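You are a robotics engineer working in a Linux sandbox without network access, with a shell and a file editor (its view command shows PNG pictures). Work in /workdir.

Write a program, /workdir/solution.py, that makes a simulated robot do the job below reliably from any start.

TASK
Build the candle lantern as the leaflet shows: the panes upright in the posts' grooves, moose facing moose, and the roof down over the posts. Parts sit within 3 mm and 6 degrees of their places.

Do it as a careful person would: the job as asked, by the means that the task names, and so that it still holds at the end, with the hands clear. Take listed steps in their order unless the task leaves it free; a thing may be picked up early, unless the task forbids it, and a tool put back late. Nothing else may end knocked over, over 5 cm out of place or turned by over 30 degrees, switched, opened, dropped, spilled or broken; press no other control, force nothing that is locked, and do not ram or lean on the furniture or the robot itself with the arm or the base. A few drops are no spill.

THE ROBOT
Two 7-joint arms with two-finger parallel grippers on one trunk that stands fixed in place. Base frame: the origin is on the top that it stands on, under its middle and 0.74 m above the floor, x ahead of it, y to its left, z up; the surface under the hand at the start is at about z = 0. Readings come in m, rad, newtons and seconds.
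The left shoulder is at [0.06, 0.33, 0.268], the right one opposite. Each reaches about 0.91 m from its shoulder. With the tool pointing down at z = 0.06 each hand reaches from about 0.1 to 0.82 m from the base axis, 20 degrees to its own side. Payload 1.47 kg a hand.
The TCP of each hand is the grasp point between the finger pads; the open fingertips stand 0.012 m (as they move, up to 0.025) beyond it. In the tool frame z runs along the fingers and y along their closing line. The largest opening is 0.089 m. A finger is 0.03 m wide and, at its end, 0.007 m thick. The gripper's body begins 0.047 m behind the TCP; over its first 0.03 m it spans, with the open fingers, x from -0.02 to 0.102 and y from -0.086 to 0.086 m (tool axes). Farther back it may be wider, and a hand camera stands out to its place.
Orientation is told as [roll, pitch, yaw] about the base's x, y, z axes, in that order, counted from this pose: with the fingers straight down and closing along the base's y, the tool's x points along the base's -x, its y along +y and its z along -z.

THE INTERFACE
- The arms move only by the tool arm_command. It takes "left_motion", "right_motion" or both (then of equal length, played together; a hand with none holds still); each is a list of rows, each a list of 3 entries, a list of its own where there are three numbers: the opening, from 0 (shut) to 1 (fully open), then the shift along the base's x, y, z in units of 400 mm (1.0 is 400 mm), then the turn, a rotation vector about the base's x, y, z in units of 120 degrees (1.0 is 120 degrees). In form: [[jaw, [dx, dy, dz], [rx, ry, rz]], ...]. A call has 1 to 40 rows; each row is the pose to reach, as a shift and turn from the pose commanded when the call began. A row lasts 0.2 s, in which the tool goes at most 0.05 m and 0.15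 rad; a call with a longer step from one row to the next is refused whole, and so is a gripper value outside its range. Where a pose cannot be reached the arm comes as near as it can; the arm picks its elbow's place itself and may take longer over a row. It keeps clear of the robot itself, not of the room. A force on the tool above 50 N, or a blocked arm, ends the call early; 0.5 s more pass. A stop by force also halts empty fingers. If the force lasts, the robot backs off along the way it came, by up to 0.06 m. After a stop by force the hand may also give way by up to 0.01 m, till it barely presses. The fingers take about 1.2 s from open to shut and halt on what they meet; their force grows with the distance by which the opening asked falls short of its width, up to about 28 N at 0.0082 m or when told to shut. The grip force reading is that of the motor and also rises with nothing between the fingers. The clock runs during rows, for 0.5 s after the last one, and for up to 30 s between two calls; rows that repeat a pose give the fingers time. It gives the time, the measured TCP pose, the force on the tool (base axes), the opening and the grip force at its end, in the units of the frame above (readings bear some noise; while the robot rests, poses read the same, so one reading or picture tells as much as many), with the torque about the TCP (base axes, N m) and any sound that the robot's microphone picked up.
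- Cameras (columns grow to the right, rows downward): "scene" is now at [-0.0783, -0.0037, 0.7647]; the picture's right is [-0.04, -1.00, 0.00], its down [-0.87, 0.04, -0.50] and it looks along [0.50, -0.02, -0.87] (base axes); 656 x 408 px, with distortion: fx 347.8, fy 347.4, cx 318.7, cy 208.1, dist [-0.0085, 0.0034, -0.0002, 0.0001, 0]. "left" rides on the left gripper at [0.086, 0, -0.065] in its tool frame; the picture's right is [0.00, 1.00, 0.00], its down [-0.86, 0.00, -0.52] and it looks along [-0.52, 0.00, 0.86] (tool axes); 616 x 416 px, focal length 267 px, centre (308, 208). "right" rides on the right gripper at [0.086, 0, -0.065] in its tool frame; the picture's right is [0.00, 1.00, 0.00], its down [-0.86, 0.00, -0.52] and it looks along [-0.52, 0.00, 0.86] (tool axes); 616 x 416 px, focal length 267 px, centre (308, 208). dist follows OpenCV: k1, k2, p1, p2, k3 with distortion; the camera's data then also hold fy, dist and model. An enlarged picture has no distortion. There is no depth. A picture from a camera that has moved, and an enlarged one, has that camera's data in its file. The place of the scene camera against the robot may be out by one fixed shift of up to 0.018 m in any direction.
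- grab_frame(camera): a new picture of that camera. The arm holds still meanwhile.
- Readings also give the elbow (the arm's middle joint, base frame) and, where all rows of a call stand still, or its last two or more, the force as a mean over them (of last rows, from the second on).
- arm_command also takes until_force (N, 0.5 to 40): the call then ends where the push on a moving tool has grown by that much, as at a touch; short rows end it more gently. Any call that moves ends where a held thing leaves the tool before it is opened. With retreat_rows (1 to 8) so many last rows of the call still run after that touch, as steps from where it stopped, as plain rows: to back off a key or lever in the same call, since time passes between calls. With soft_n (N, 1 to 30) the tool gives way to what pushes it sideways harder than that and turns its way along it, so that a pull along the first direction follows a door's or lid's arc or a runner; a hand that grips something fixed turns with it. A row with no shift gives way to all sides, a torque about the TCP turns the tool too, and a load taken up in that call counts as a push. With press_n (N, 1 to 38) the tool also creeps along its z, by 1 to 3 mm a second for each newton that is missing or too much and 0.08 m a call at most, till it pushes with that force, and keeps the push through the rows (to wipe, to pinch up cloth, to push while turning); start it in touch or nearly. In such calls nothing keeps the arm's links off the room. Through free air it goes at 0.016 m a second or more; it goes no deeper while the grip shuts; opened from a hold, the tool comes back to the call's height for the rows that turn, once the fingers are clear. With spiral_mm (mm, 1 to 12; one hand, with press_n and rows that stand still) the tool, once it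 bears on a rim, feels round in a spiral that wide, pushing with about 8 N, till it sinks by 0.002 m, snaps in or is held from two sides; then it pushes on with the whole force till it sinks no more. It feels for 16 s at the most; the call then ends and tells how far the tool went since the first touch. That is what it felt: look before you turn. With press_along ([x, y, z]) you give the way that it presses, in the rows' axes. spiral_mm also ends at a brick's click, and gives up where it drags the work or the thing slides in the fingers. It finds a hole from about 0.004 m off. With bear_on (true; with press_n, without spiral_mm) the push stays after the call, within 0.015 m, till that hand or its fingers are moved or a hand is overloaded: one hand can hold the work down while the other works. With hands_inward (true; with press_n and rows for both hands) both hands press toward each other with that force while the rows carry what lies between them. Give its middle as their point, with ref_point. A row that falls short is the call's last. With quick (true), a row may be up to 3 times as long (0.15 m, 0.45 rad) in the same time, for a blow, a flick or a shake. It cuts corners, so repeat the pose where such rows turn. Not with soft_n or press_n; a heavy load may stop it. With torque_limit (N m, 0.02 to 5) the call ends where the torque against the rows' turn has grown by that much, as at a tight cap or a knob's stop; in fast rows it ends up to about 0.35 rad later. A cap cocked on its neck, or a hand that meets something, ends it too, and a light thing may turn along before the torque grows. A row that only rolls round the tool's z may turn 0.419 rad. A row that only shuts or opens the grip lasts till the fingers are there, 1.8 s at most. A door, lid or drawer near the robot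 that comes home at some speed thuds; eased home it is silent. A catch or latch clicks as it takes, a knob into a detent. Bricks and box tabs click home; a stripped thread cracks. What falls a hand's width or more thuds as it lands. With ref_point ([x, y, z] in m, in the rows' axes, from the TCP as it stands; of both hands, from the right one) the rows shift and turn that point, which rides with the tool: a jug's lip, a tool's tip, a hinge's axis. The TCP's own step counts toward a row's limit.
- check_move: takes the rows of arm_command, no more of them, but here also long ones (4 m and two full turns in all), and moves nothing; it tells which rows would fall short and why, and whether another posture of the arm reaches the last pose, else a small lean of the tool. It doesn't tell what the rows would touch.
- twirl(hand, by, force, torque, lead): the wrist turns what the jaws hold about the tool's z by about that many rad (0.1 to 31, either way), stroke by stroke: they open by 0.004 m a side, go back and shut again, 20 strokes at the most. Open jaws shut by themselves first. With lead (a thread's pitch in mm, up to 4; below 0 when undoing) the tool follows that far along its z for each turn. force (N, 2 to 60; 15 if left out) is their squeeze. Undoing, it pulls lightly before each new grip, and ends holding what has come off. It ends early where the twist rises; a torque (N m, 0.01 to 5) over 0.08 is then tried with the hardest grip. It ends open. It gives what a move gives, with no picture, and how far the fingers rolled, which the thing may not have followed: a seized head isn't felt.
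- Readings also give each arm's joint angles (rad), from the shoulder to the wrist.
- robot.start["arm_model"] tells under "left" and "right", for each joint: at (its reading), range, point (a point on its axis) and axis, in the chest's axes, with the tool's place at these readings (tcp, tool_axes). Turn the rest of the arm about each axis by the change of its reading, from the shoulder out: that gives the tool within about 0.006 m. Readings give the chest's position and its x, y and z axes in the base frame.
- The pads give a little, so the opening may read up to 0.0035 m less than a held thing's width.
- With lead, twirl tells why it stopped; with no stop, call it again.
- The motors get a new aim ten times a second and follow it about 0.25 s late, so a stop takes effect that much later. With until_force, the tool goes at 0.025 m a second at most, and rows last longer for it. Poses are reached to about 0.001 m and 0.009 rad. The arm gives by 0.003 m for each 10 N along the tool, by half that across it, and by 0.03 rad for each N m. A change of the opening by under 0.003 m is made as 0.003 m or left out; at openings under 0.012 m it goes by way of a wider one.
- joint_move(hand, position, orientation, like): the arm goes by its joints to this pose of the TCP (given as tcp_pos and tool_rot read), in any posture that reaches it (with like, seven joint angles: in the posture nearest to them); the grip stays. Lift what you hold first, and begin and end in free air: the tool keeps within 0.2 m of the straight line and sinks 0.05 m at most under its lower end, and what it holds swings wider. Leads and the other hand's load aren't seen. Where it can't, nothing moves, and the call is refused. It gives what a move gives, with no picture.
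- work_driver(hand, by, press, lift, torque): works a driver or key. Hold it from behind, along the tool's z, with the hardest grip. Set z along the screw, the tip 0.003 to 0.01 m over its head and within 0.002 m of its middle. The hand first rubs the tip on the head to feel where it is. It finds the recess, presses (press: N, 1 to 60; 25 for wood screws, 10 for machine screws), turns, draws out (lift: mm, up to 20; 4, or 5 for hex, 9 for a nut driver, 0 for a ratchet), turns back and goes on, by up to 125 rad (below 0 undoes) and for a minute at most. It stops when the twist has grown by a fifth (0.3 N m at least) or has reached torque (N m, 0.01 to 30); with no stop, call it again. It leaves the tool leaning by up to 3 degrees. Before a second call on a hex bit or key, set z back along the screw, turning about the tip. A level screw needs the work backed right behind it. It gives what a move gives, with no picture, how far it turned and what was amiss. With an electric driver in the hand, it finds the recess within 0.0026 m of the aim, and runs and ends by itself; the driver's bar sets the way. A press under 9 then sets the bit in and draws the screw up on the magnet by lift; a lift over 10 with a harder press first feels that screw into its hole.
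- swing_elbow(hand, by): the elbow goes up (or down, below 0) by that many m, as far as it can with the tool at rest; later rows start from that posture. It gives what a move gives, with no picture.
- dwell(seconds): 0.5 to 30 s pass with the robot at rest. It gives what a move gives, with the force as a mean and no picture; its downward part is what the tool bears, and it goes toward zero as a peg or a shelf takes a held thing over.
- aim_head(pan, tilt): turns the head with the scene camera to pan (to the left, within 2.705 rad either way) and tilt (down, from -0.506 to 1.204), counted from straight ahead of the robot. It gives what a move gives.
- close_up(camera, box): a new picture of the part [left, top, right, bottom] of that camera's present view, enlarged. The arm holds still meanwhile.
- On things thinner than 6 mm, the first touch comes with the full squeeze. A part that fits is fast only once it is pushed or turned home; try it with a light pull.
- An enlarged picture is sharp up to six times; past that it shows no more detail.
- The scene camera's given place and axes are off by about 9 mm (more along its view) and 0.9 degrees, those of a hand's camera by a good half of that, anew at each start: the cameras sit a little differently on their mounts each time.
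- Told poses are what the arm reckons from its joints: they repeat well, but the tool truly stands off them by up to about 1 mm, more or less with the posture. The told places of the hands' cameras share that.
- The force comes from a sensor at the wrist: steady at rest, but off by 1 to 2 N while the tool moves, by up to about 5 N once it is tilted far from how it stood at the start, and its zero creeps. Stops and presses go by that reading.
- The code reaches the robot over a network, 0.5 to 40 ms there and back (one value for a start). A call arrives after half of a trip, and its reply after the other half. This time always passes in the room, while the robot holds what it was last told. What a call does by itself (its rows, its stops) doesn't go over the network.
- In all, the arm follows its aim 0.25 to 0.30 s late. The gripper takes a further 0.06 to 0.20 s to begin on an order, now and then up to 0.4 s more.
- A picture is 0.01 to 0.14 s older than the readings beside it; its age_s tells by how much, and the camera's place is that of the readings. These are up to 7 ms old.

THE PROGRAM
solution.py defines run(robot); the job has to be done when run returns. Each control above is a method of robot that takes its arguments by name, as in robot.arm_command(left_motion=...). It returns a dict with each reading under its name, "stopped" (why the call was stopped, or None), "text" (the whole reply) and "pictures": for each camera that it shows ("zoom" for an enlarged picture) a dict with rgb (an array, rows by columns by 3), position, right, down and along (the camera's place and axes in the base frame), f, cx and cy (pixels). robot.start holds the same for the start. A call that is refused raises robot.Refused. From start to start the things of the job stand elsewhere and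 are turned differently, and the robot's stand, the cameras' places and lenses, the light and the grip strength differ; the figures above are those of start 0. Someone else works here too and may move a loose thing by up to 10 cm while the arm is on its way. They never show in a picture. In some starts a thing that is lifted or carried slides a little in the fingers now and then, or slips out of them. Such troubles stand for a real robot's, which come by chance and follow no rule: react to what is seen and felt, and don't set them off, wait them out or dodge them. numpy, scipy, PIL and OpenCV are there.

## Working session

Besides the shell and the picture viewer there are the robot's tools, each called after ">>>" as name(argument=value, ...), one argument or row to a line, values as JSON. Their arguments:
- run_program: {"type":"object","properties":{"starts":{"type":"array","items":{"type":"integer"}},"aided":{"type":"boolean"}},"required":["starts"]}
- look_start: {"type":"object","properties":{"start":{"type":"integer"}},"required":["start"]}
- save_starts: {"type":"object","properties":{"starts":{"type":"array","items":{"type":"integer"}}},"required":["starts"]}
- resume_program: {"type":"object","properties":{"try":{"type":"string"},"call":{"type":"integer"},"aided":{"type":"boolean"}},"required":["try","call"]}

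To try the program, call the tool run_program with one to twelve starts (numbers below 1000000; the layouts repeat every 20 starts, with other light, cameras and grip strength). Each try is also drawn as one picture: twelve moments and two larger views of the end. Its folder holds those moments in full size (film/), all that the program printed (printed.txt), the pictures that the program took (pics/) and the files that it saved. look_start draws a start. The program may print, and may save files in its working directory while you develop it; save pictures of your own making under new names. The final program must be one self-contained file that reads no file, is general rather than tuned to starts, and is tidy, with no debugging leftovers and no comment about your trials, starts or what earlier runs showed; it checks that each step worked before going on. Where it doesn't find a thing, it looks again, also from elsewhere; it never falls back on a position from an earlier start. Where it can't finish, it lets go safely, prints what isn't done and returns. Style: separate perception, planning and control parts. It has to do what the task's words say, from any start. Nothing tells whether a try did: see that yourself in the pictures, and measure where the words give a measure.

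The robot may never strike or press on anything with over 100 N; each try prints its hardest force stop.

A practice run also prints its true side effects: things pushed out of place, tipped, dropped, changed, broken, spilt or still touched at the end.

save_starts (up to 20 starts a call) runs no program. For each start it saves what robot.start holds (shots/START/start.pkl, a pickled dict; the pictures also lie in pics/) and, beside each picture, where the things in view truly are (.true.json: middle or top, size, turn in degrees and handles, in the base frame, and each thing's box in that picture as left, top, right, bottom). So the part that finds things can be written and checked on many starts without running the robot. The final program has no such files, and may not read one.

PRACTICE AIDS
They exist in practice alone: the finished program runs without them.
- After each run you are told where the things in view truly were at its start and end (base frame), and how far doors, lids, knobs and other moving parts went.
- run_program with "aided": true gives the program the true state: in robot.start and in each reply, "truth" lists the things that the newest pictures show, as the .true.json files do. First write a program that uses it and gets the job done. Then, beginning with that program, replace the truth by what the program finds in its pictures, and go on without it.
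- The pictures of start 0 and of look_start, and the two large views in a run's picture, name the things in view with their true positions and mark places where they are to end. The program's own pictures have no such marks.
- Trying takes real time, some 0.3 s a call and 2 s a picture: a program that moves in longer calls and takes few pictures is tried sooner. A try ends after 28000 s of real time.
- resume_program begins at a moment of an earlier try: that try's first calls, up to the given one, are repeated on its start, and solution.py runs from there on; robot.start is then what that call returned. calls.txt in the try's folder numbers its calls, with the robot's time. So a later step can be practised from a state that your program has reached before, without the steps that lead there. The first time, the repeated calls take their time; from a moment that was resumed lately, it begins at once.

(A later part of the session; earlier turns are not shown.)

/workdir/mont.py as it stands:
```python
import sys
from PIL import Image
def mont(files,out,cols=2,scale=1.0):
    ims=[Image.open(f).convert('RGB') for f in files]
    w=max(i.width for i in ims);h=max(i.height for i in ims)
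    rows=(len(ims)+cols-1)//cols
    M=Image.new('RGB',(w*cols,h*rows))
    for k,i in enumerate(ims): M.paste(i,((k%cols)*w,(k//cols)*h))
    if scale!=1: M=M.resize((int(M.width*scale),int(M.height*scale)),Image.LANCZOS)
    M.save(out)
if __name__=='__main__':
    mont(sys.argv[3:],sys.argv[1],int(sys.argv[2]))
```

```bash
cd /workdir/runs/009_start0; ls | grep -v pkl | head -20 | tr '\n' ' '; F=$(find . -name log.txt); wc -l $F; sed -n 1,150p $F | cut -c1-190
```

```text
calls.txt film film.png log.txt pics printed.txt solution.py v000.png v001.png v002.png v003.png v004.png v005.png v006.png v007.png v008.png v009.png v010.png v011.png v012.png 461 ./log.txt
   0 c0 PREPARE
   0 c0 SURVEY
   3 c1   l 18  t4.2 [239.2 540.6 400.6] [-0.002, 0.007, 2.201] F [-0.2, 0.0, 0.0] w 0.0888  
   7 c2   r 18  t8.4 [ 239.7 -540.3  400. ] [0.0, 0.004, -2.196] F [-0.1, -0.3, 0.0] w 0.0888  
   8 c3   aim_head None
   9 c5    fit v0 leaflet s0.84 n55 [562.7  15.7   0. ] y0.9 r[-0.  0.] d [5.8 3.5 0. ] [ 0.  0. -9.]
   9 c5    fit v0 leaflet s0.72 n54 [564.1 -73.2   0. ] y0.9 r[-0.  0.] d [ 7.  -4.4  0. ] [ 0.  0. -9.]
   9 c5    fit v0 leaflet s0.65 n55 [562.2  64.5   0. ] y0.8 r[-0.  0.] d [2.2 1.5 0. ] [ 0.  0. 39.]
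   9 c5    fit v0 leaflet s0.73 n55 [561.5 120.1   0. ] y0.7 r[-0.  0.] d [1.4 3.2 0. ] [ 0.  0. 38.]
   9 c5    fit v0 base s0.98 n133 [355.9   1.9   0. ] y77.3 r[-0.  0.] d [ 0.3 -1.8  0. ] [  0.   0. -12.]
  10 c5    fit v0 base s0.55 n128 [ 430.8 -237.1    0. ] y77.6 r[-0.  0.] d [ 4.9 -7.2  0. ] [  0.   0. -85.]
  10 c5    fit v0 base s0.64 n135 [317.    9.9   0. ] y79.4 r[-0.  0.] d [3.3 7.9 0. ] [ 0.  0. 26.]
  10 c5    fit v0 post block s0.96 n218 [353.5 279.5   0. ] y31.2 r[-0.  0.] d [ 2.9 -0.3  0. ] [  0.   0. -95.]
  10 c5    fit v0 post block s0.60 n203 [318.2 256.1   0. ] y35.2 r[-0.  0.] d [-4.5 -1.8  0. ] [ 0.  0. 54.]
  10 c5    fit v0 post block s0.63 n222 [392.5 302.9   0. ] y31.5 r[-0.  0.] d [ 5.2 -2.2  0. ] [  0.   0. -11.]
  10 c5    fit v0 post block s0.57 n216 [297.2 241.6   0. ] y37.5 r[-0.  0.] d [ 6.6 -1.1  0. ] [ 0.  0. 94.]
  10 c5    fit v0 pane block s0.91 n171 [ 441.6 -258.5    0. ] y114.2 r[-0.  0.] d [-1.  -3.5  0. ] [ 0.  0. -7.]
  10 c5    fit v0 pane block s0.51 n166 [ 414.  -229.5    0. ] y126.0 r[-0.  0.] d [ 4.5 -9.4  0. ] [  0.   0. 119.]
  10 c5    fit v0 pane block s0.60 n167 [ 422.2 -210.7    0. ] y112.7 r[-0.  0.] d [-0.5 -2.2  0. ] [ 0.  0. 47.]
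  10 c5    fit v0 pane block s0.61 n168 [ 460.2 -299.6    0. ] y114.6 r[-0.  0.] d [-4.  -6.2  0. ] [ 0.  0. 80.]
  10 c5    fit v0 candle s1.00 n13 [539.4 270.7   0. ] y0.0 r[-0.  0.] d [-0.6  1.7  0. ] [0. 0. 0.]
  10 c5    fit v0 candle s0.81 n16 [508.1 256.6   0. ] y0.0 r[-0.  0.] d [-4.9 -3.4  0. ] [0. 0. 0.]
  10 c5    fit v0 roof s0.91 n111 [ 242.  -222.2    0. ] y80.6 r[-0.  0.] d [-2.7  3.7  0. ] [  0.   0. -34.]
  10 c5    fit v0 roof s0.40 n111 [ 223.6 -219.1    0. ] y75.3 r[-0.  0.] d [ 5.2 -2.9  0. ] [  0.   0. 114.]
  12 c6    fit v1 base s0.87 n465 [356.2   2.2   0.6] y77.3 r[  8. -11.] d [-0.1  0.4  0.5] [11.  7. -4.]
  12 c6 CALIBRATE right 
  16 c7   r 19  t15.1 [287.2 -48.2 360.4] [0.0, 0.002, 1.841] F [-0.1, -0.1, 0.1] w 0.0888  
  17 c8    fit v2 base s0.75 n259 [344.4 -12.6   0. ] y77.2 r[-0.  0.] d [ 1.8 -1.2  0. ] [ 0.  0. -2.]
  17 c8    fit v2 base s0.79 n257 [344.7 -11.9  -3.1] y77.1 r[-6.  3.] d [-0.   0.1 -3.2] [ 5. -4. -1.]
  17 c8    errors [0.03]
  19 c9   r 9  t17.9 [369.5  60.2 194.9] [-0.004, 0.0, 2.913] F [-0.1, -0.3, 0.4] w 0.0888  
  20 c10    fit v3 base s0.93 n496 [346.2  -7.6   0.5] y76.9 r[6. 2.] d [-2.4 -0.1  1.2] [-3.  6. -1.]
  20 c10    errors [0.11 0.14]
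  22 c11   r 9  t20.5 [315.9  77.4 360.6] [0.0, 0.002, -2.3] F [0.4, -0.3, 0.3] w 0.0888  
  23 c12    fit v4 base s0.83 n372 [344.2  -7.8  -0.4] y77.0 r[5. 2.] d [ 0.1  0.8 -0.1] [ 2.  5. -1.]
  23 c12    errors [0.13 0.17 0.1 ]
  26 c13   r 9  t23.2 [412.8  22.  194.9] [0.0, -0.007, -1.225] F [0.1, 0.1, 0.0] w 0.0888  
  27 c14    fit v5 base s0.85 n373 [344.4  -6.9   0.5] y77.0 r[2. 2.] d [0.6 0.5 0.9] [3. 2. 0.]
  27 c14    errors [0.16 0.17 0.1  0.12]
  29 c15   r 9  t25.9 [335.9   5.1 194.8] [0.005, -0.003, -0.161] F [0.0, 0.0, 0.0] w 0.0888  
  30 c16    fit v6 base s0.81 n475 [343.8  -7.7  -0.1] y77.3 r[-2.  4.] d [-0.1  0.1 -0. ] [4. 3. 1.]
  30 c16    errors [0.15 0.18 0.09 0.15 0.1 ]
  30 c16    fit v2 base s0.79 n258 [344.   -7.6  -0.2] y77.4 r[-3.  3.] d [-0.   0.  -0.2] [ 2. -4.  1.]
  30 c16    fit v3 base s0.93 n496 [344.1  -7.5   0.4] y77.2 r[4. 4.] d [0.  0.  0.4] [-5.  3.  1.]
  30 c16    fit v4 base s0.83 n372 [344.   -7.6  -0.1] y77.2 r[3. 1.] d [ 0.  -0.  -0.1] [ 1.  3. -0.]
  31 c16    fit v5 base s0.86 n373 [344.2  -7.4   0.5] y77.3 r[3. 1.] d [ 0.1 -0.1  0.6] [3. 0. 1.]
  31 c16    fit v6 base s0.81 n475 [343.9  -7.7  -0. ] y77.3 r[-2.  4.] d [-0.  0.  0.] [4. 3. 1.]
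  31 c16    errors [0.14 0.18 0.09 0.15 0.1 ]
  31 c16 mount [-0.7   2.68 -0.85] [-5.05  2.06 -4.8 ] [344.   -7.6   0. ] y77.3 r[-0.  0.]
  31 c16    fit v7 leaflet s1.00 n55 [547.9   7.    0. ] y1.3 r[-0.  0.] d [5.9 0.9 0. ] [ 0.  0. -3.]
  31 c16    fit v7 leaflet s0.73 n55 [549.6 -83.1   0. ] y1.1 r[-0.  0.] d [ 4.6 -2.3  0. ] [ 0.  0. -6.]
  31 c16    fit v7 leaflet s0.69 n55 [545.9 111.    0. ] y1.2 r[-0.  0.] d [0.8 3.1 0. ] [ 0.  0. 46.]
  31 c16    fit v7 leaflet s0.64 n55 [547.1  51.7   0. ] y1.2 r[-0.  0.] d [ 2.1 -2.3  0. ] [ 0.  0. 46.]
  31 c16    fit v7 base s0.97 n133 [343.4  -7.8   0. ] y77.3 r[-0.  0.] d [ 2.5 -0.9  0. ] [  0.   0. -10.]
  31 c16    fit v7 base s0.42 n130 [ 417.8 -244.2    0. ] y31.9 r[-0.  0.] d [7.4 6.1 0. ] [ 0.  0. 77.]
  31 c16    fit v7 base s0.63 n135 [304.8   0.1   0. ] y79.7 r[-0.  0.] d [2.5 7.9 0. ] [ 0.  0. 30.]
  31 c16    fit v7 post block s0.95 n217 [340.5 269.4   0. ] y31.0 r[-0.  0.] d [ 1.5 -0.3  0. ] [ 0.  0. 62.]
  31 c16    fit v7 post block s0.59 n218 [321.6 252.    0. ] y39.1 r[-0.  0.] d [11.2 -5.8  0. ] [  0.   0. 122.]
  31 c16    fit v7 post block s0.66 n221 [367.5 285.8   0. ] y31.4 r[-0.  0.] d [-7.6 -3.7  0. ] [  0.   0. -12.]
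  31 c16    fit v7 post block s0.59 n216 [284.8 231.8   0. ] y37.7 r[-0.  0.] d [ 6.8 -5.7  0. ] [ 0.  0. 98.]
  31 c16    fit v7 pane block s0.91 n171 [ 430.9 -268.     0. ] y114.3 r[-0.  0.] d [-4.8 -3.2  0. ] [ 0.  0. -5.]
  31 c16    fit v7 pane block s0.51 n162 [ 403.4 -241.5    0. ] y127.7 r[-0.  0.] d [ 2.7 -6.6  0. ] [  0.   0. 148.]
  32 c16    fit v7 pane block s0.57 n168 [ 409.3 -221.     0. ] y115.2 r[-0.  0.] d [-0.4  1.9  0. ] [ 0.  0. 90.]
  32 c16    fit v7 pane block s0.58 n169 [ 445.  -300.8    0. ] y114.6 r[-0.  0.] d [-5.9 -4.7  0. ] [  0.   0. -79.]
  32 c16    fit v7 candle s1.00 n15 [523.2 259.8   0. ] y0.0 r[-0.  0.] d [ 1.2 -0.2  0. ] [0. 0. 0.]
  32 c16    fit v7 candle s0.88 n16 [491.9 245.6   0. ] y0.0 r[-0.  0.] d [-3.1 -2.4  0. ] [0. 0. 0.]
  32 c16    fit v7 roof s0.89 n110 [ 231.  -232.6    0. ] y80.8 r[-0.  0.] d [-3.9  2.5  0. ] [  0.   0. -31.]
  32 c16    fit v7 roof s0.36 n110 [ 215.7 -234.4    0. ] y64.4 r[-0.  0.] d [ 2.4 -8.8  0. ] [ 0.  0. 84.]
  37 c17   r 19  t32.0 [ 239.6 -539.8  400.5] [-0.001, 0.0, -2.199] F [0.0, -0.1, 0.1] w 0.0888  
  37 c17 CALIBRATE left 
  41 c18   l 18  t37.0 [304.3  68.6 360.6] [-0.004, 0.002, 0.129] F [-0.1, 0.1, 0.0] w 0.0888  
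  42 c19    fit v8 base s0.50 n370 [340.5 -11.1   0. ] y76.8 r[-0.  0.] d [-3.1  1.7  0. ] [ 0.  0. 71.]
  44 c20   l 9  t39.6 [400.5 -28.8 195.6] [0.0, -0.002, 1.199] F [-0.5, 0.4, 0.2] w 0.0888  
  45 c21    fit v9 base s0.63 n393 [349.9 -11.7   0. ] y76.5 r[-0.  0.] d [ 0.1 -0.9  0. ] [  0.   0. -13.]
  45 c21    fit v9 base s0.90 n369 [348.1  -6.4  -7.9] y76.7 r[-3.  4.] d [ 1.6 -1.5 -9.5] [ 5. -4.  2.]
  45 c21    errors [0.03]
  48 c22   l 9  t43.1 [424.7  21.  359.2] [0.0, 0.003, 2.269] F [-0.2, 0.4, 0.1] w 0.0888  
  49 c23    fit v10 base s0.91 n345 [344.5  -2.9  -0.1] y76.6 r[-0.  5.] d [ 0.4 -4.9 -1.6] [-3. -3. -2.]
  49 c23    errors [0.07 0.07]
  51 c24   l 9  t45.7 [356. -67. 195.] [-0.002, -0.002, -2.943] F [0.2, 0.0, 0.2] w 0.0888  
  52 c25    fit v11 base s0.92 n404 [344.9  -7.4  -0.3] y76.8 r[-3.  1.] d [-0.3  1.1  0. ] [-2. -3. -1.]
  52 c25    errors [0.09 0.05 0.03]
  54 c26   l 9  t48.3 [350.3  11.6 194.4] [0.002, -0.003, -1.873] F [-0.1, 0.1, 0.0] w 0.0888  
  55 c27    fit v12 base s0.89 n473 [343.4  -7.5   0.3] y76.9 r[1. 4.] d [-0.6 -0.4  0.2] [-1.  4.  2.]
  55 c27    errors [0.1  0.05 0.08 0.12]
  55 c27    fit v9 base s0.92 n368 [343.9  -7.7  -0.2] y77.3 r[-1. -1.] d [-0.  -0.  -0.3] [1. 1. 1.]
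  55 c27    fit v10 base s0.91 n345 [343.7  -7.8  -0.2] y77.3 r[0. 2.] d [ 0.   0.  -0.2] [-2. -1. -1.]
  55 c27    fit v11 base s0.94 n404 [343.8  -7.8  -0.2] y77.3 r[-1.  2.] d [ 0.   0.1 -0.2] [-2. -0. -1.]
  56 c27    fit v12 base s0.90 n473 [343.7  -7.7   0.2] y77.3 r[-2.  5.] d [-0.   0.   0.2] [-3.  4.  2.]
  56 c27    errors [0.12 0.06 0.07 0.13]
  56 c27 mount [ 3.47  1.44 -8.15] [ -3.11   2.68 -11.05] [343.8  -7.8   0. ] y77.3 r[-0.  0.]
  56 c27 FIT_ONE  
  56 c27 CHOOSE   
  56 c28   check every row is in reach
  56 c28 plan 1.48 left [523.2 259.8  52. ] y-60.0 r[-0.  0.] [343.8  -7.8  74. ] y137.3 r[-0.  0.]
  56 c28 SIGHT left candle 
  59 c29   l 9  t52.3 [513.2 276.2 199.7] [0.0, 0.002, -1.053] F [-0.2, 0.3, -0.3] w 0.058  
  60 c30    fit v13 candle s0.64 n198 [523.7 260.6   0. ] y0.0 r[-0.  0.] d [0.5 0.8 0. ] [0. 0. 0.]
  60 c30 CHOOSE   
  60 c31   check every row is in reach
  60 c31 plan 1.47 left [523.7 260.6  52. ] y-60.0 r[-0.  0.] [343.8  -7.8  74. ] y167.3 r[-0.  0.]
  60 c31 PICK left candle 
  61 c32   l 1  t53.3 [523.8 259.9 195.1] [-0.002, 0.004, -1.044] F [-0.1, 0.0, -0.2] w 0.058  
  62 c33   l 3  t54.5 [523.9 260.6 107.2] [-0.002, 0.002, -1.044] F [-0.4, 0.1, 0.1] w 0.058  
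  65 c34   l 12 g6 t57.4 [523.3 260.3  52.1] [-0.002, 0.002, -1.044] F [-0.1, 0.3, 0.1] w 0.058  
  66 c35    fit v14 candle s0.99 n112 [524.3 260.6   0. ] y-0.1 r[-0.  0.] d [ 0.5 -0.   0. ] [ 0.  0. -2.]
  68 c36   l 2  t59.9 [523.4 260.3  52.4] [0.0, 0.002, -1.044] F [0.1, 0.3, 0.4] w 0.0359  
  70 c37   l 5  t61.4 [523.5 261.   77. ] [0.0, 0.002, -1.044] F [-0.2, 0.3, -0.7] w 0.0359  
  70 c37 INSERT left 
  72 c38   l 4  t62.9 [523.5 260.7 200.7] [0.0, 0.002, -1.044] F [-0.3, 0.2, -0.6] w 0.0359  
  77 c39   l 19  t67.3 [343.9  -8.  199.9] [0.002, 0.002, 2.925] F [-0.4, 0.0, -0.4] w 0.0357  
  79 c40   l 4  t68.7 [343.9  -7.6 107.3] [0.0, -0.002, 2.918] F [-0.4, 0.0, -0.1] w 0.0357  
  80 c41    fit v15 candle s0.98 n122 [343.7  -8.   55. ] y-133.0 r[1. 1.] d [-0.3  0.5  0.1] [-1.  2.  1.]
  81 c42    fit v16 base s0.94 n435 [343.8  -7.8   0. ] y77.3 r[-0.  0.] d [-0.1  0.1  0. ] [0. 0. 0.]
  83 c43   l 2  t70.0 [344.3  -7.7  90.4] [0.0, -0.002, 2.92] F [0.1, 0.2, -0.5] w 0.0357  
  84 c44   l 2  t70.9 [344.2  -7.5  90.6] [0.0, -0.002, 2.918] F [-0.1, 0.1, -0.4] w 0.0357  
  88 c45   l 16 g6 t74.6 [343.3  -7.   74.9] [0.0, -0.002, 2.929] F [-0.2, 0.0, 0.4] w 0.0357 STOP stopped in row 16 (left hand): the force on the tool changed by as much as was asked; the c
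  88 c45 inserted True [ 0.3  0.7 22.6] y150.3 r[ 0. -1.]
  88 c45 LET_GO left 
  90 c46   l 2  t76.0 [343.3  -7.1  74.9] [0.0, -0.002, 2.927] F [-0.1, 0.0, 0.0] w 0.0575  
  91 c47   l 4  t77.3 [343.2  -7.  115.2] [0.002, -0.002, 2.929] F [0.0, -0.1, -0.1] w 0.0575  
  91 c47 CHECK_SEATED left candle 
  92 c48   l 3  t78.5 [344.   -6.9 195.2] [0.005, -0.005, 2.927] F [-0.2, 0.2, 0.0] w 0.0575  
  93 c49   l 1  t79.2 [373.3 -13.5 195.4] [0.005, -0.007, 2.927] F [0.7, 0.1, 0.0] w 0.0575  
  93 c50    fit v17 base s0.97 n525 [344.  -8.   0.] y77.3 r[-0.  0.] d [-0.1 -0.3  0. ] [ 0.  0. -0.]
  93 c50    fit v17 candle s0.66 n116 [343.9  -7.9  22. ] y-132.7 r[-0.  1.] d [ 0.  -0.2  0. ] [-0. -0. -0.]
  93 c50 FIT_ONE  
  93 c50 CHOOSE   
  94 c51   check every row is in reach
  94 c51 plan 3.68 left [350.7 310.6 122. ] y-149.0 r[-0.  0.] [399.   26.8 120. ] y167.3 r[-0.  0.]
  94 c51 SIGHT left post 
  97 c52   l 10  t83.1 [368.1 320.1 200.4] [0.004, 0.0, -2.604] F [-0.2, 0.0, 0.0] w 0.0397  
  98 c53    fit v18 post block s0.87 n168 [341.5 269.7   0. ] y31.2 r[-0.  0.] d [ 1.  -0.2  0. ] [0. 0. 3.]
  98 c53    fit v18 post s0.71 n174 [351.5 310.8  10. ] y31.3 r[-0.  0.] d [-0.1 -0.1  0. ] [0. 0. 1.]
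  98 c53 CHOOSE   
  98 c54   check every row is in reach
  98 c54 plan 3.74 left [351.5 310.8 122. ] y-148.7 r[0. 0.] [399.   26.8 120. ] y167.3 r[-0.  0.]
  98 c54 PICK left post 
  99 c55   l 1  t84.1 [351.7 310.3 195.3] [0.004, 0.0, -2.595] F [0.1, 0.2, 0.1] w 0.0397  
 100 c56   l 1  t84.8 [351.6 310.4 176.8] [0.002, -0.002, -2.594] F [-0.2, -0.1, 0.0] w 0.0397  
 102 c57   l 11 g6 t87.6 [352.  310.2 121.9] [0.002, -0.002, -2.594] F [-0.2, -0.1, -0.3] w 0.0397  
 103 c58    fit v19 post s0.76 n239 [351.8 311.   10. ] y-148.6 r[-0.  0.] d [-0.3 -0.1  0. ] [0. 0. 3.]
 106 c59   l 2  t89.2 [351.8 310.3 121.5] [0.0, -0.002, -2.594] F [-0.4, 0.3, 0.0] w 0.0199  
 109 c60   l 5  t90.8 [352.1 310.3 146.6] [0.002, -0.002, -2.594] F [0.2, -0.1, -0.5] w 0.0199  
 109 c60 INSERT left 
 111 c61   l 4  t92.2 [351.6 310.1 260.6] [0.002, -0.002, -2.595] F [-0.2, 0.2, -0.3] w 0.0199  
 116 c62   l 9  t94.8 [398.9  26.8 260.5] [0.0, 0.004, 2.915] F [-0.3, 0.2, -0.6] w 0.0199  
 118 c63   l 4  t96.1 [398.9  26.6 166.8] [-0.002, -0.002, 2.918] F [-0.1, 0.3, -0.2] w 0.0199  
 119 c64    fit v20 post s0.70 n225 [399.5  26.9  55.6] y167.3 r[ 8. -3.] d [0.2 0.6 0.3] [-7.  3.  3.]
 120 c65    fit v21 base s0.94 n396 [344.2  -7.7   0. ] y77.3 r[-0.  0.] d [ 0.3 -0.1  0. ] [ 0.  0. -1.]
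```

View /workdir/runs/009_start0/film.png

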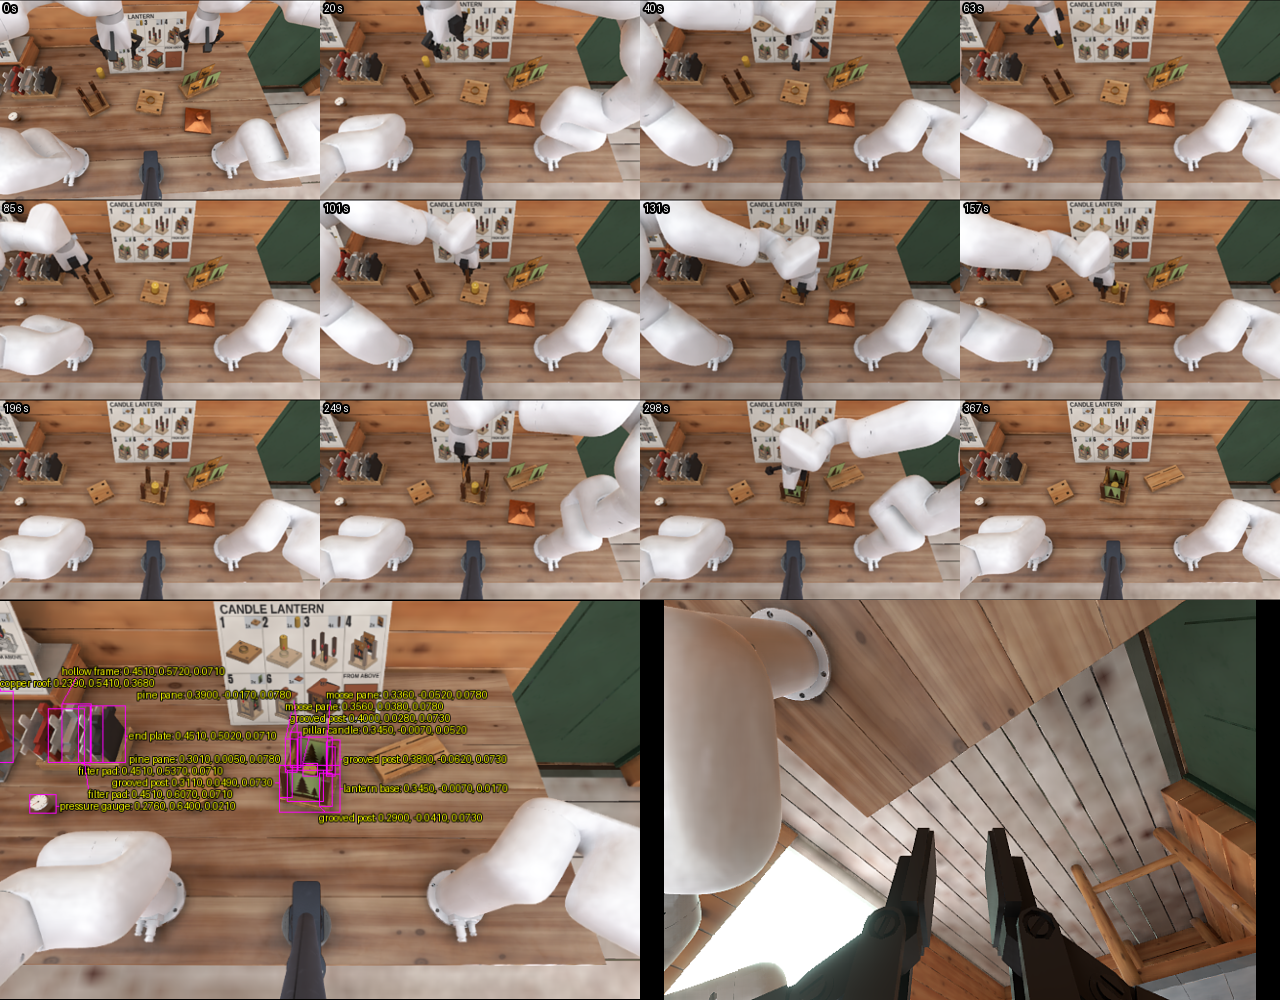

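```bash
cd /workdir; cat > lg <<'E'
#!/bin/bash
# lg RUN PATTERN [N] : compact log
grep -E "$2" runs/$1*/log.txt | sed -E 's/ +/ /g; s/\[ /[/g; s/STOP stopped in (row [0-9]+).*asked.*/TOUCH \1/; s/r\[-?0\. -?0\.\]//g; s/^runs\/[0-9]+_start([0-9]+)\/log.txt:/S\1/' | cut -c1-${W:-170} | tail -n ${3:-200}
E
chmod +x lg; ./lg 009 "inserted|STOP|SHORT|SETB|TEXT"; echo; awk '/INSERT right/{n++} n==1' runs/009_start0/log.txt | head -24 | sed -E 's/ +/ /g' | cut -c1-170; ./lg 009 . 22
```

```text
 88 c45 l 16 g6 t74.6 [343.3 -7. 74.9] [0.0, -0.002, 2.929] F [-0.2, 0.0, 0.4] w 0.0357 TOUCH row 16
 88 c45 inserted True [0.3 0.7 22.6] y150.3 r[0. -1.]
 127 c67 l 16 g6 t101.5 [399.1 27.9 119.2] [0.005, -0.001, 2.918] F [-0.3, 0.4, 0.2] w 0.0199 TOUCH row 16
 127 c67 inserted True [46.5 -46.3 8. ] y90.1 r[-2. -2.]
 167 c91 l 17 g6 t131.2 [288.5 -42.3 119.5] [0.002, 0.0, 2.92] F [-0.3, 0.7, 0.7] w 0.0199 TOUCH row 17
 167 c91 inserted True [-45.5 46.3 8.1] y-90.2 r[5. -3.]
 201 c113 l 17 g6 t156.8 [309.9 47.7 119.5] [0.003, 0.0, 2.92] F [-0.3, 0.3, 0.8] w 0.0199 TOUCH row 17
 201 c113 inserted True [46.7 45.9 7.9] y179.8 r[-1. -5.]
 242 c136 inserted True [-45.9 -45.9 7.8] y0.2 r[3. -1.]
 307 c160 r 11 g6 t225.5 [335. -52. 121.5] [0.002, 0.002, 2.913] F [-0.5, -0.3, 0.5] w 0.0027 TOUCH row 11
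 307 c160 inserted True [-45.7 0.6 21.8] y89.9 r[1. -0.]
 343 c182 r 40 g6 t249.3 [362.4 36.4 237.9] [0.0, -0.03, 2.918] F [0.2, -0.1, 1.3] w 0.0027 TOUCH row 12
 346 c183 inserted False [45.9 -5. 153.2] y89.9 r[23. -3.]
 381 c191 inserted True [46.5 0.5 21.2] y90.0 r[4. 0.]
 443 c214 r 12 g6 t301.2 [300.9 3.7 121.7] [0.0, -0.004, -1.792] F [0.1, -0.4, 0.3] w 0.0027 TOUCH row 12
 443 c214 inserted True [-0.4 45.8 22.5] y180.0 r[-2. -0.]
 499 c238 r 12 g6 t334.1 [390.9 -18.1 121.5] [-0.002, 0.0, -1.796] F [-0.2, -0.1, 0.1] w 0.0027 TOUCH row 12
 499 c238 inserted True [0.2 -46.7 22.3] y0.2 r[0. -2.]
 532 c258 SETBACK the base is not where it was seen

 269 c152 INSERT right 
 272 c153 r 4 t210.0 [ 477.7 -300.9 259.1] [0.0, 0.004, 1.988] F [0.2, -0.1, -0.4] w 0.0027 
 276 c154 r 9 t212.3 [334.4 -52.7 259.2] [0.002, 0.0, 2.915] F [-0.2, -0.3, -0.2] w 0.0027 
 277 c155 r 1 t213.1 [334.2 -53.3 253.9] [0.002, 0.0, 2.913] F [0.2, -0.1, -0.1] w 0.0027 
 278 c156 fit v40 moose pane s0.85 n73 [332.5 -53.3 154.2] y167.0 r[0. 2.] d [ 0.4 0.3 -0.3] [-2. -3. 2.]
 279 c157 fit v41 base s0.73 n269 [344.2 -7.5 0. ] y77.1 r[-0. 0.] d [ 0.4 -0.2 0. ] [ 0. 0. -1.]
 279 c157 fit v41 post s0.88 n97 [378.8 -62.6 8. ] y77.2 r[-1. 3.] d [-0. 0. -0.] [2. 1. 1.]
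 279 c157 fit v41 post s0.69 n95 [289.1 -42.1 8. ] y-12.9 r[ 3. -0.] d [-0. 0. -0.] [ 3. 1. -0.]
 281 c158 r 1 t214.1 [342.1 -54.1 243.5] [0.0, -0.075, 2.913] F [0.1, -0.2, -0.5] w 0.0027 
 300 c159 r 40 g6 t222.7 [335.6 -52. 141.4] [0.002, 0.002, 2.913] F [-0.1, -0.1, -0.3] w 0.0027 
 307 c160 r 11 g6 t225.5 [335. -52. 121.5] [0.002, 0.002, 2.913] F [-0.5, -0.3, 0.5] w 0.0027 STOP stopped in row 11 (right hand): the force on the tool changed by as muc
 307 c160 inserted True [-45.7 0.6 21.8] y89.9 r[ 1. -0.]
 307 c160 LET_GO right 
 310 c161 r 2 t227.1 [335. -52. 121.4] [0.002, 0.002, 2.913] F [0.0, -0.2, 0.1] w 0.0239 
 311 c162 r 4 t228.4 [335.4 -51.9 161.9] [0.002, 0.002, 2.913] F [0.1, -0.5, -0.3] w 0.0239 
 311 c162 CHECK_SEATED right moose pane 
 311 c163 r 1 t229.2 [334.9 -52.2 195.2] [0.002, 0.002, 2.913] F [0.2, -0.2, -0.1] w 0.0239 
 312 c164 r 2 t230.3 [ 352.1 -113.3 195.1] [0.004, 0.003, 2.917] F [-0.2, -0.2, -0.1] w 0.0239 
 313 c165 fit v42 base s0.81 n230 [344.6 -7.4 0. ] y77.7 r[-0. 0.] d [ 0.2 -0.3 0. ] [0. 0. 9.]
 313 c165 fit v42 moose pane s0.90 n39 [334.8 -52.2 22. ] y167.2 r[-2. 1.] d [-0. -0.2 0. ] [ 2. -1. -8.]
 313 c165 FIT_ONE 
 313 c165 CHOOSE 
 313 c166 check every row is in reach
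 313 c166 plan 1.58 right [ 386.9 -233.8 106. ] y113.8 r[-0. 0.] [354.4 37.6 122. ] y167.7 r[-0. 0.]
 512 c245 plan 1.22 left [231. -232.6 66. ] y80.8  [345.4 -7.3 193. ] y76.9 
 512 c245 SIGHT left roof 
 517 c246 l 25 t349.7 [228.4 -251.8 198.8] [0.002, -0.005, 1.405] F [0.0, 0.2, -0.2] w 0.0601 
 517 c247 fit v60 roof s0.90 n358 [230.9 -233. 0. ] y80.6  d [-0.4 0.1 0. ] [0. 0. -2.]
 517 c247 CHOOSE 
 518 c248 check every row is in reach
 518 c248 plan 0.72 left [230.9 -233. 66. ] y80.6  [345.4 -7.3 193. ] y76.9 
 518 c248 PICK left roof 
 518 c249 l 1 t350.7 [231.4 -232.7 194.8] [0.0, -0.003, 1.405] F [-0.6, -0.1, -0.5] w 0.0601 
 519 c250 l 3 t351.9 [231. -233.5 120.5] [0.0, -0.002, 1.405] F [-0.4, -0.2, 0.0] w 0.0601 
 522 c251 l 11 g6 t354.6 [231.6 -233.1 66.2] [-0.002, -0.002, 1.405] F [-0.3, 0.0, 0.0] w 0.0601 
 523 c252 fit v61 roof s0.76 n308 [230.7 -232.6 0. ] y80.7  d [0.3 0.2 0. ] [0. 0. 1.]
 524 c253 l 2 t356.3 [231.4 -233. 66.2] [-0.002, -0.002, 1.405] F [-0.6, -0.1, -0.2] w 0.0376 
 527 c254 l 5 t358.0 [230.9 -233. 91. ] [0.0, -0.002, 1.405] F [-0.2, 0.0, -2.4] w 0.0376 
 527 c254 INSERT left 
 528 c255 l 4 t359.4 [230.5 -232.5 224.8] [0.0, -0.002, 1.405] F [-0.3, 0.3, -2.3] w 0.0376 
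 530 c256 l 6 t361.1 [331.9 -65.6 231. ] [0.003, 0.0, 1.342] F [-0.4, -0.2, -2.3] w 0.0376 
 531 c257 fit v62 roof s0.81 n326 [331.3 -65.5 165.4] y77.1 r[-1. 10.] d [-0. 0. 0.6] [6. 2. 1.]
 532 c258 fit v63 base s0.00 n0 [345.4 -7.3 0. ] y76.9  d [0. 0. 0.] [0. 0. 0.]
 532 c258 SETBACK the base is not where it was seen
 533 c259 l 1 t362.3 [331.8 -66. 235.1] [0.003, 0.0, 1.342] F [-0.2, -0.1, -2.2] w 0.0376 
 538 c260 l 19 t366.6 [240.1 540.3 399.6] [0.002, 0.003, 2.201] F [0.4, -0.1, -2.4] w 0.0376 
```

```bash
cd /workdir; ./lg 009 " c(17[5-9]|18[0-9]|19[01]) "; cd runs/009_start0; python3 ../../mont.py ../../m1.png 3 v020.png v021.png v040.png v041.png v042.png v045.png v046.png v062.png v063.png
```

```text
 327 c175 r 5 t240.9 [385.4 -232.7 131.2] [-0.002, 0.001, 1.986] F [0.0, 0.0, -0.4] w 0.0027 
 327 c175 INSERT right 
 329 c176 r 4 t242.3 [385.6 -232.4 258.6] [0.0, 0.001, 1.986] F [0.0, -0.2, -0.3] w 0.0027 
 332 c177 r 9 t244.6 [355.9 37.7 258.7] [-0.002, -0.002, 2.927] F [0.2, -0.3, -0.1] w 0.0027 
 333 c178 r 1 t245.4 [355.3 37.3 254.9] [-0.002, -0.003, 2.925] F [0.3, -0.1, -0.3] w 0.0027 
 334 c179 fit v45 moose pane s0.94 n82 [353.9 37.5 154.8] y167.8 r[5. 3.] d [0.3 0.4 -0.2] [-3. -2. 4.]
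 335 c180 fit v46 base s0.67 n234 [344.9 -7.8 0. ] y77.6  d [-0.4 -0.4 0. ] [0. 0. -1.]
 335 c180 fit v46 post s0.91 n97 [399.7 27.2 8. ] y167.7 r[-1. 2.] d [0. 0. -0.] [1. -2. 1.]
 335 c180 fit v46 post s0.70 n92 [309.9 47. 8. ] y-102.5 r[4. -1.] d [-0. -0. -0.] [-0. 4. -2.]
 336 c181 r 1 t246.4 [362.6 35.5 244.1] [0.003, -0.075, 2.918] F [0.1, -0.1, -0.1] w 0.0027 
 343 c182 r 40 g6 t249.3 [362.4 36.4 237.9] [0.0, -0.03, 2.918] F [0.2, -0.1, 1.3] w 0.0027 TOUCH row 12
 346 c183 r 3 t250.5 [362.8 35.4 253.3] [0.0, -0.021, 2.92] F [0.2, -0.1, -0.6] w 0.0027 
 346 c183 inserted False [45.9 -5. 153.2] y89.9 r[23. -3.]
 346 c183 INSERT right 
 347 c184 r 1 t251.3 [355.6 36.7 253.7] [0.004, 0.007, 2.929] F [0.0, -0.1, -0.3] w 0.0027 
 347 c185 fit v47 moose pane s0.95 n73 [355.5 36.2 153.7] y167.8 r[-3. -4.] d [-0.5 -0.2 0.1] [0. 0. -5.]
 348 c186 fit v48 base s0.73 n240 [344.8 -7.8 0. ] y77.6  d [0. 0.1 0. ] [0. 0. -1.]
 348 c186 fit v48 post s0.90 n97 [399.6 27.2 8. ] y167.6 r[-2. 1.] d [0. 0. -0.] [1. 1. -1.]
 348 c186 fit v48 post s0.68 n90 [309.9 47.1 8. ] y-102.5 r[2. -9.] d [-0. 0. -0.] [9. -0. 0.]
 350 c187 r 1 t252.3 [361.9 36.3 242.1] [0.004, -0.075, 2.927] F [-0.1, 0.0, -0.6] w 0.0027 
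 351 c188 r 2 t253.2 [361. 34.7 242.2] [0.004, -0.075, 2.927] F [0.2, 0.1, -0.4] w 0.0027 
 353 c189 r 2 t254.2 [361.1 35.6 242.1] [0.004, -0.075, 2.927] F [0.1, 0.0, -0.3] w 0.0027 
 372 c190 r 40 g6 t262.8 [354.9 37.5 141.3] [0.004, 0.002, 2.927] F [0.0, 0.1, -0.3] w 0.0027 
 381 c191 r 12 g6 t265.7 [355.2 37.9 121.2] [0.003, -0.002, 2.925] F [-0.8, -0.3, 3.4] w 0.0027 
 381 c191 inserted True [46.5 0.5 21.2] y90.0 r[4. 0.]
 381 c191 LET_GO right 
```

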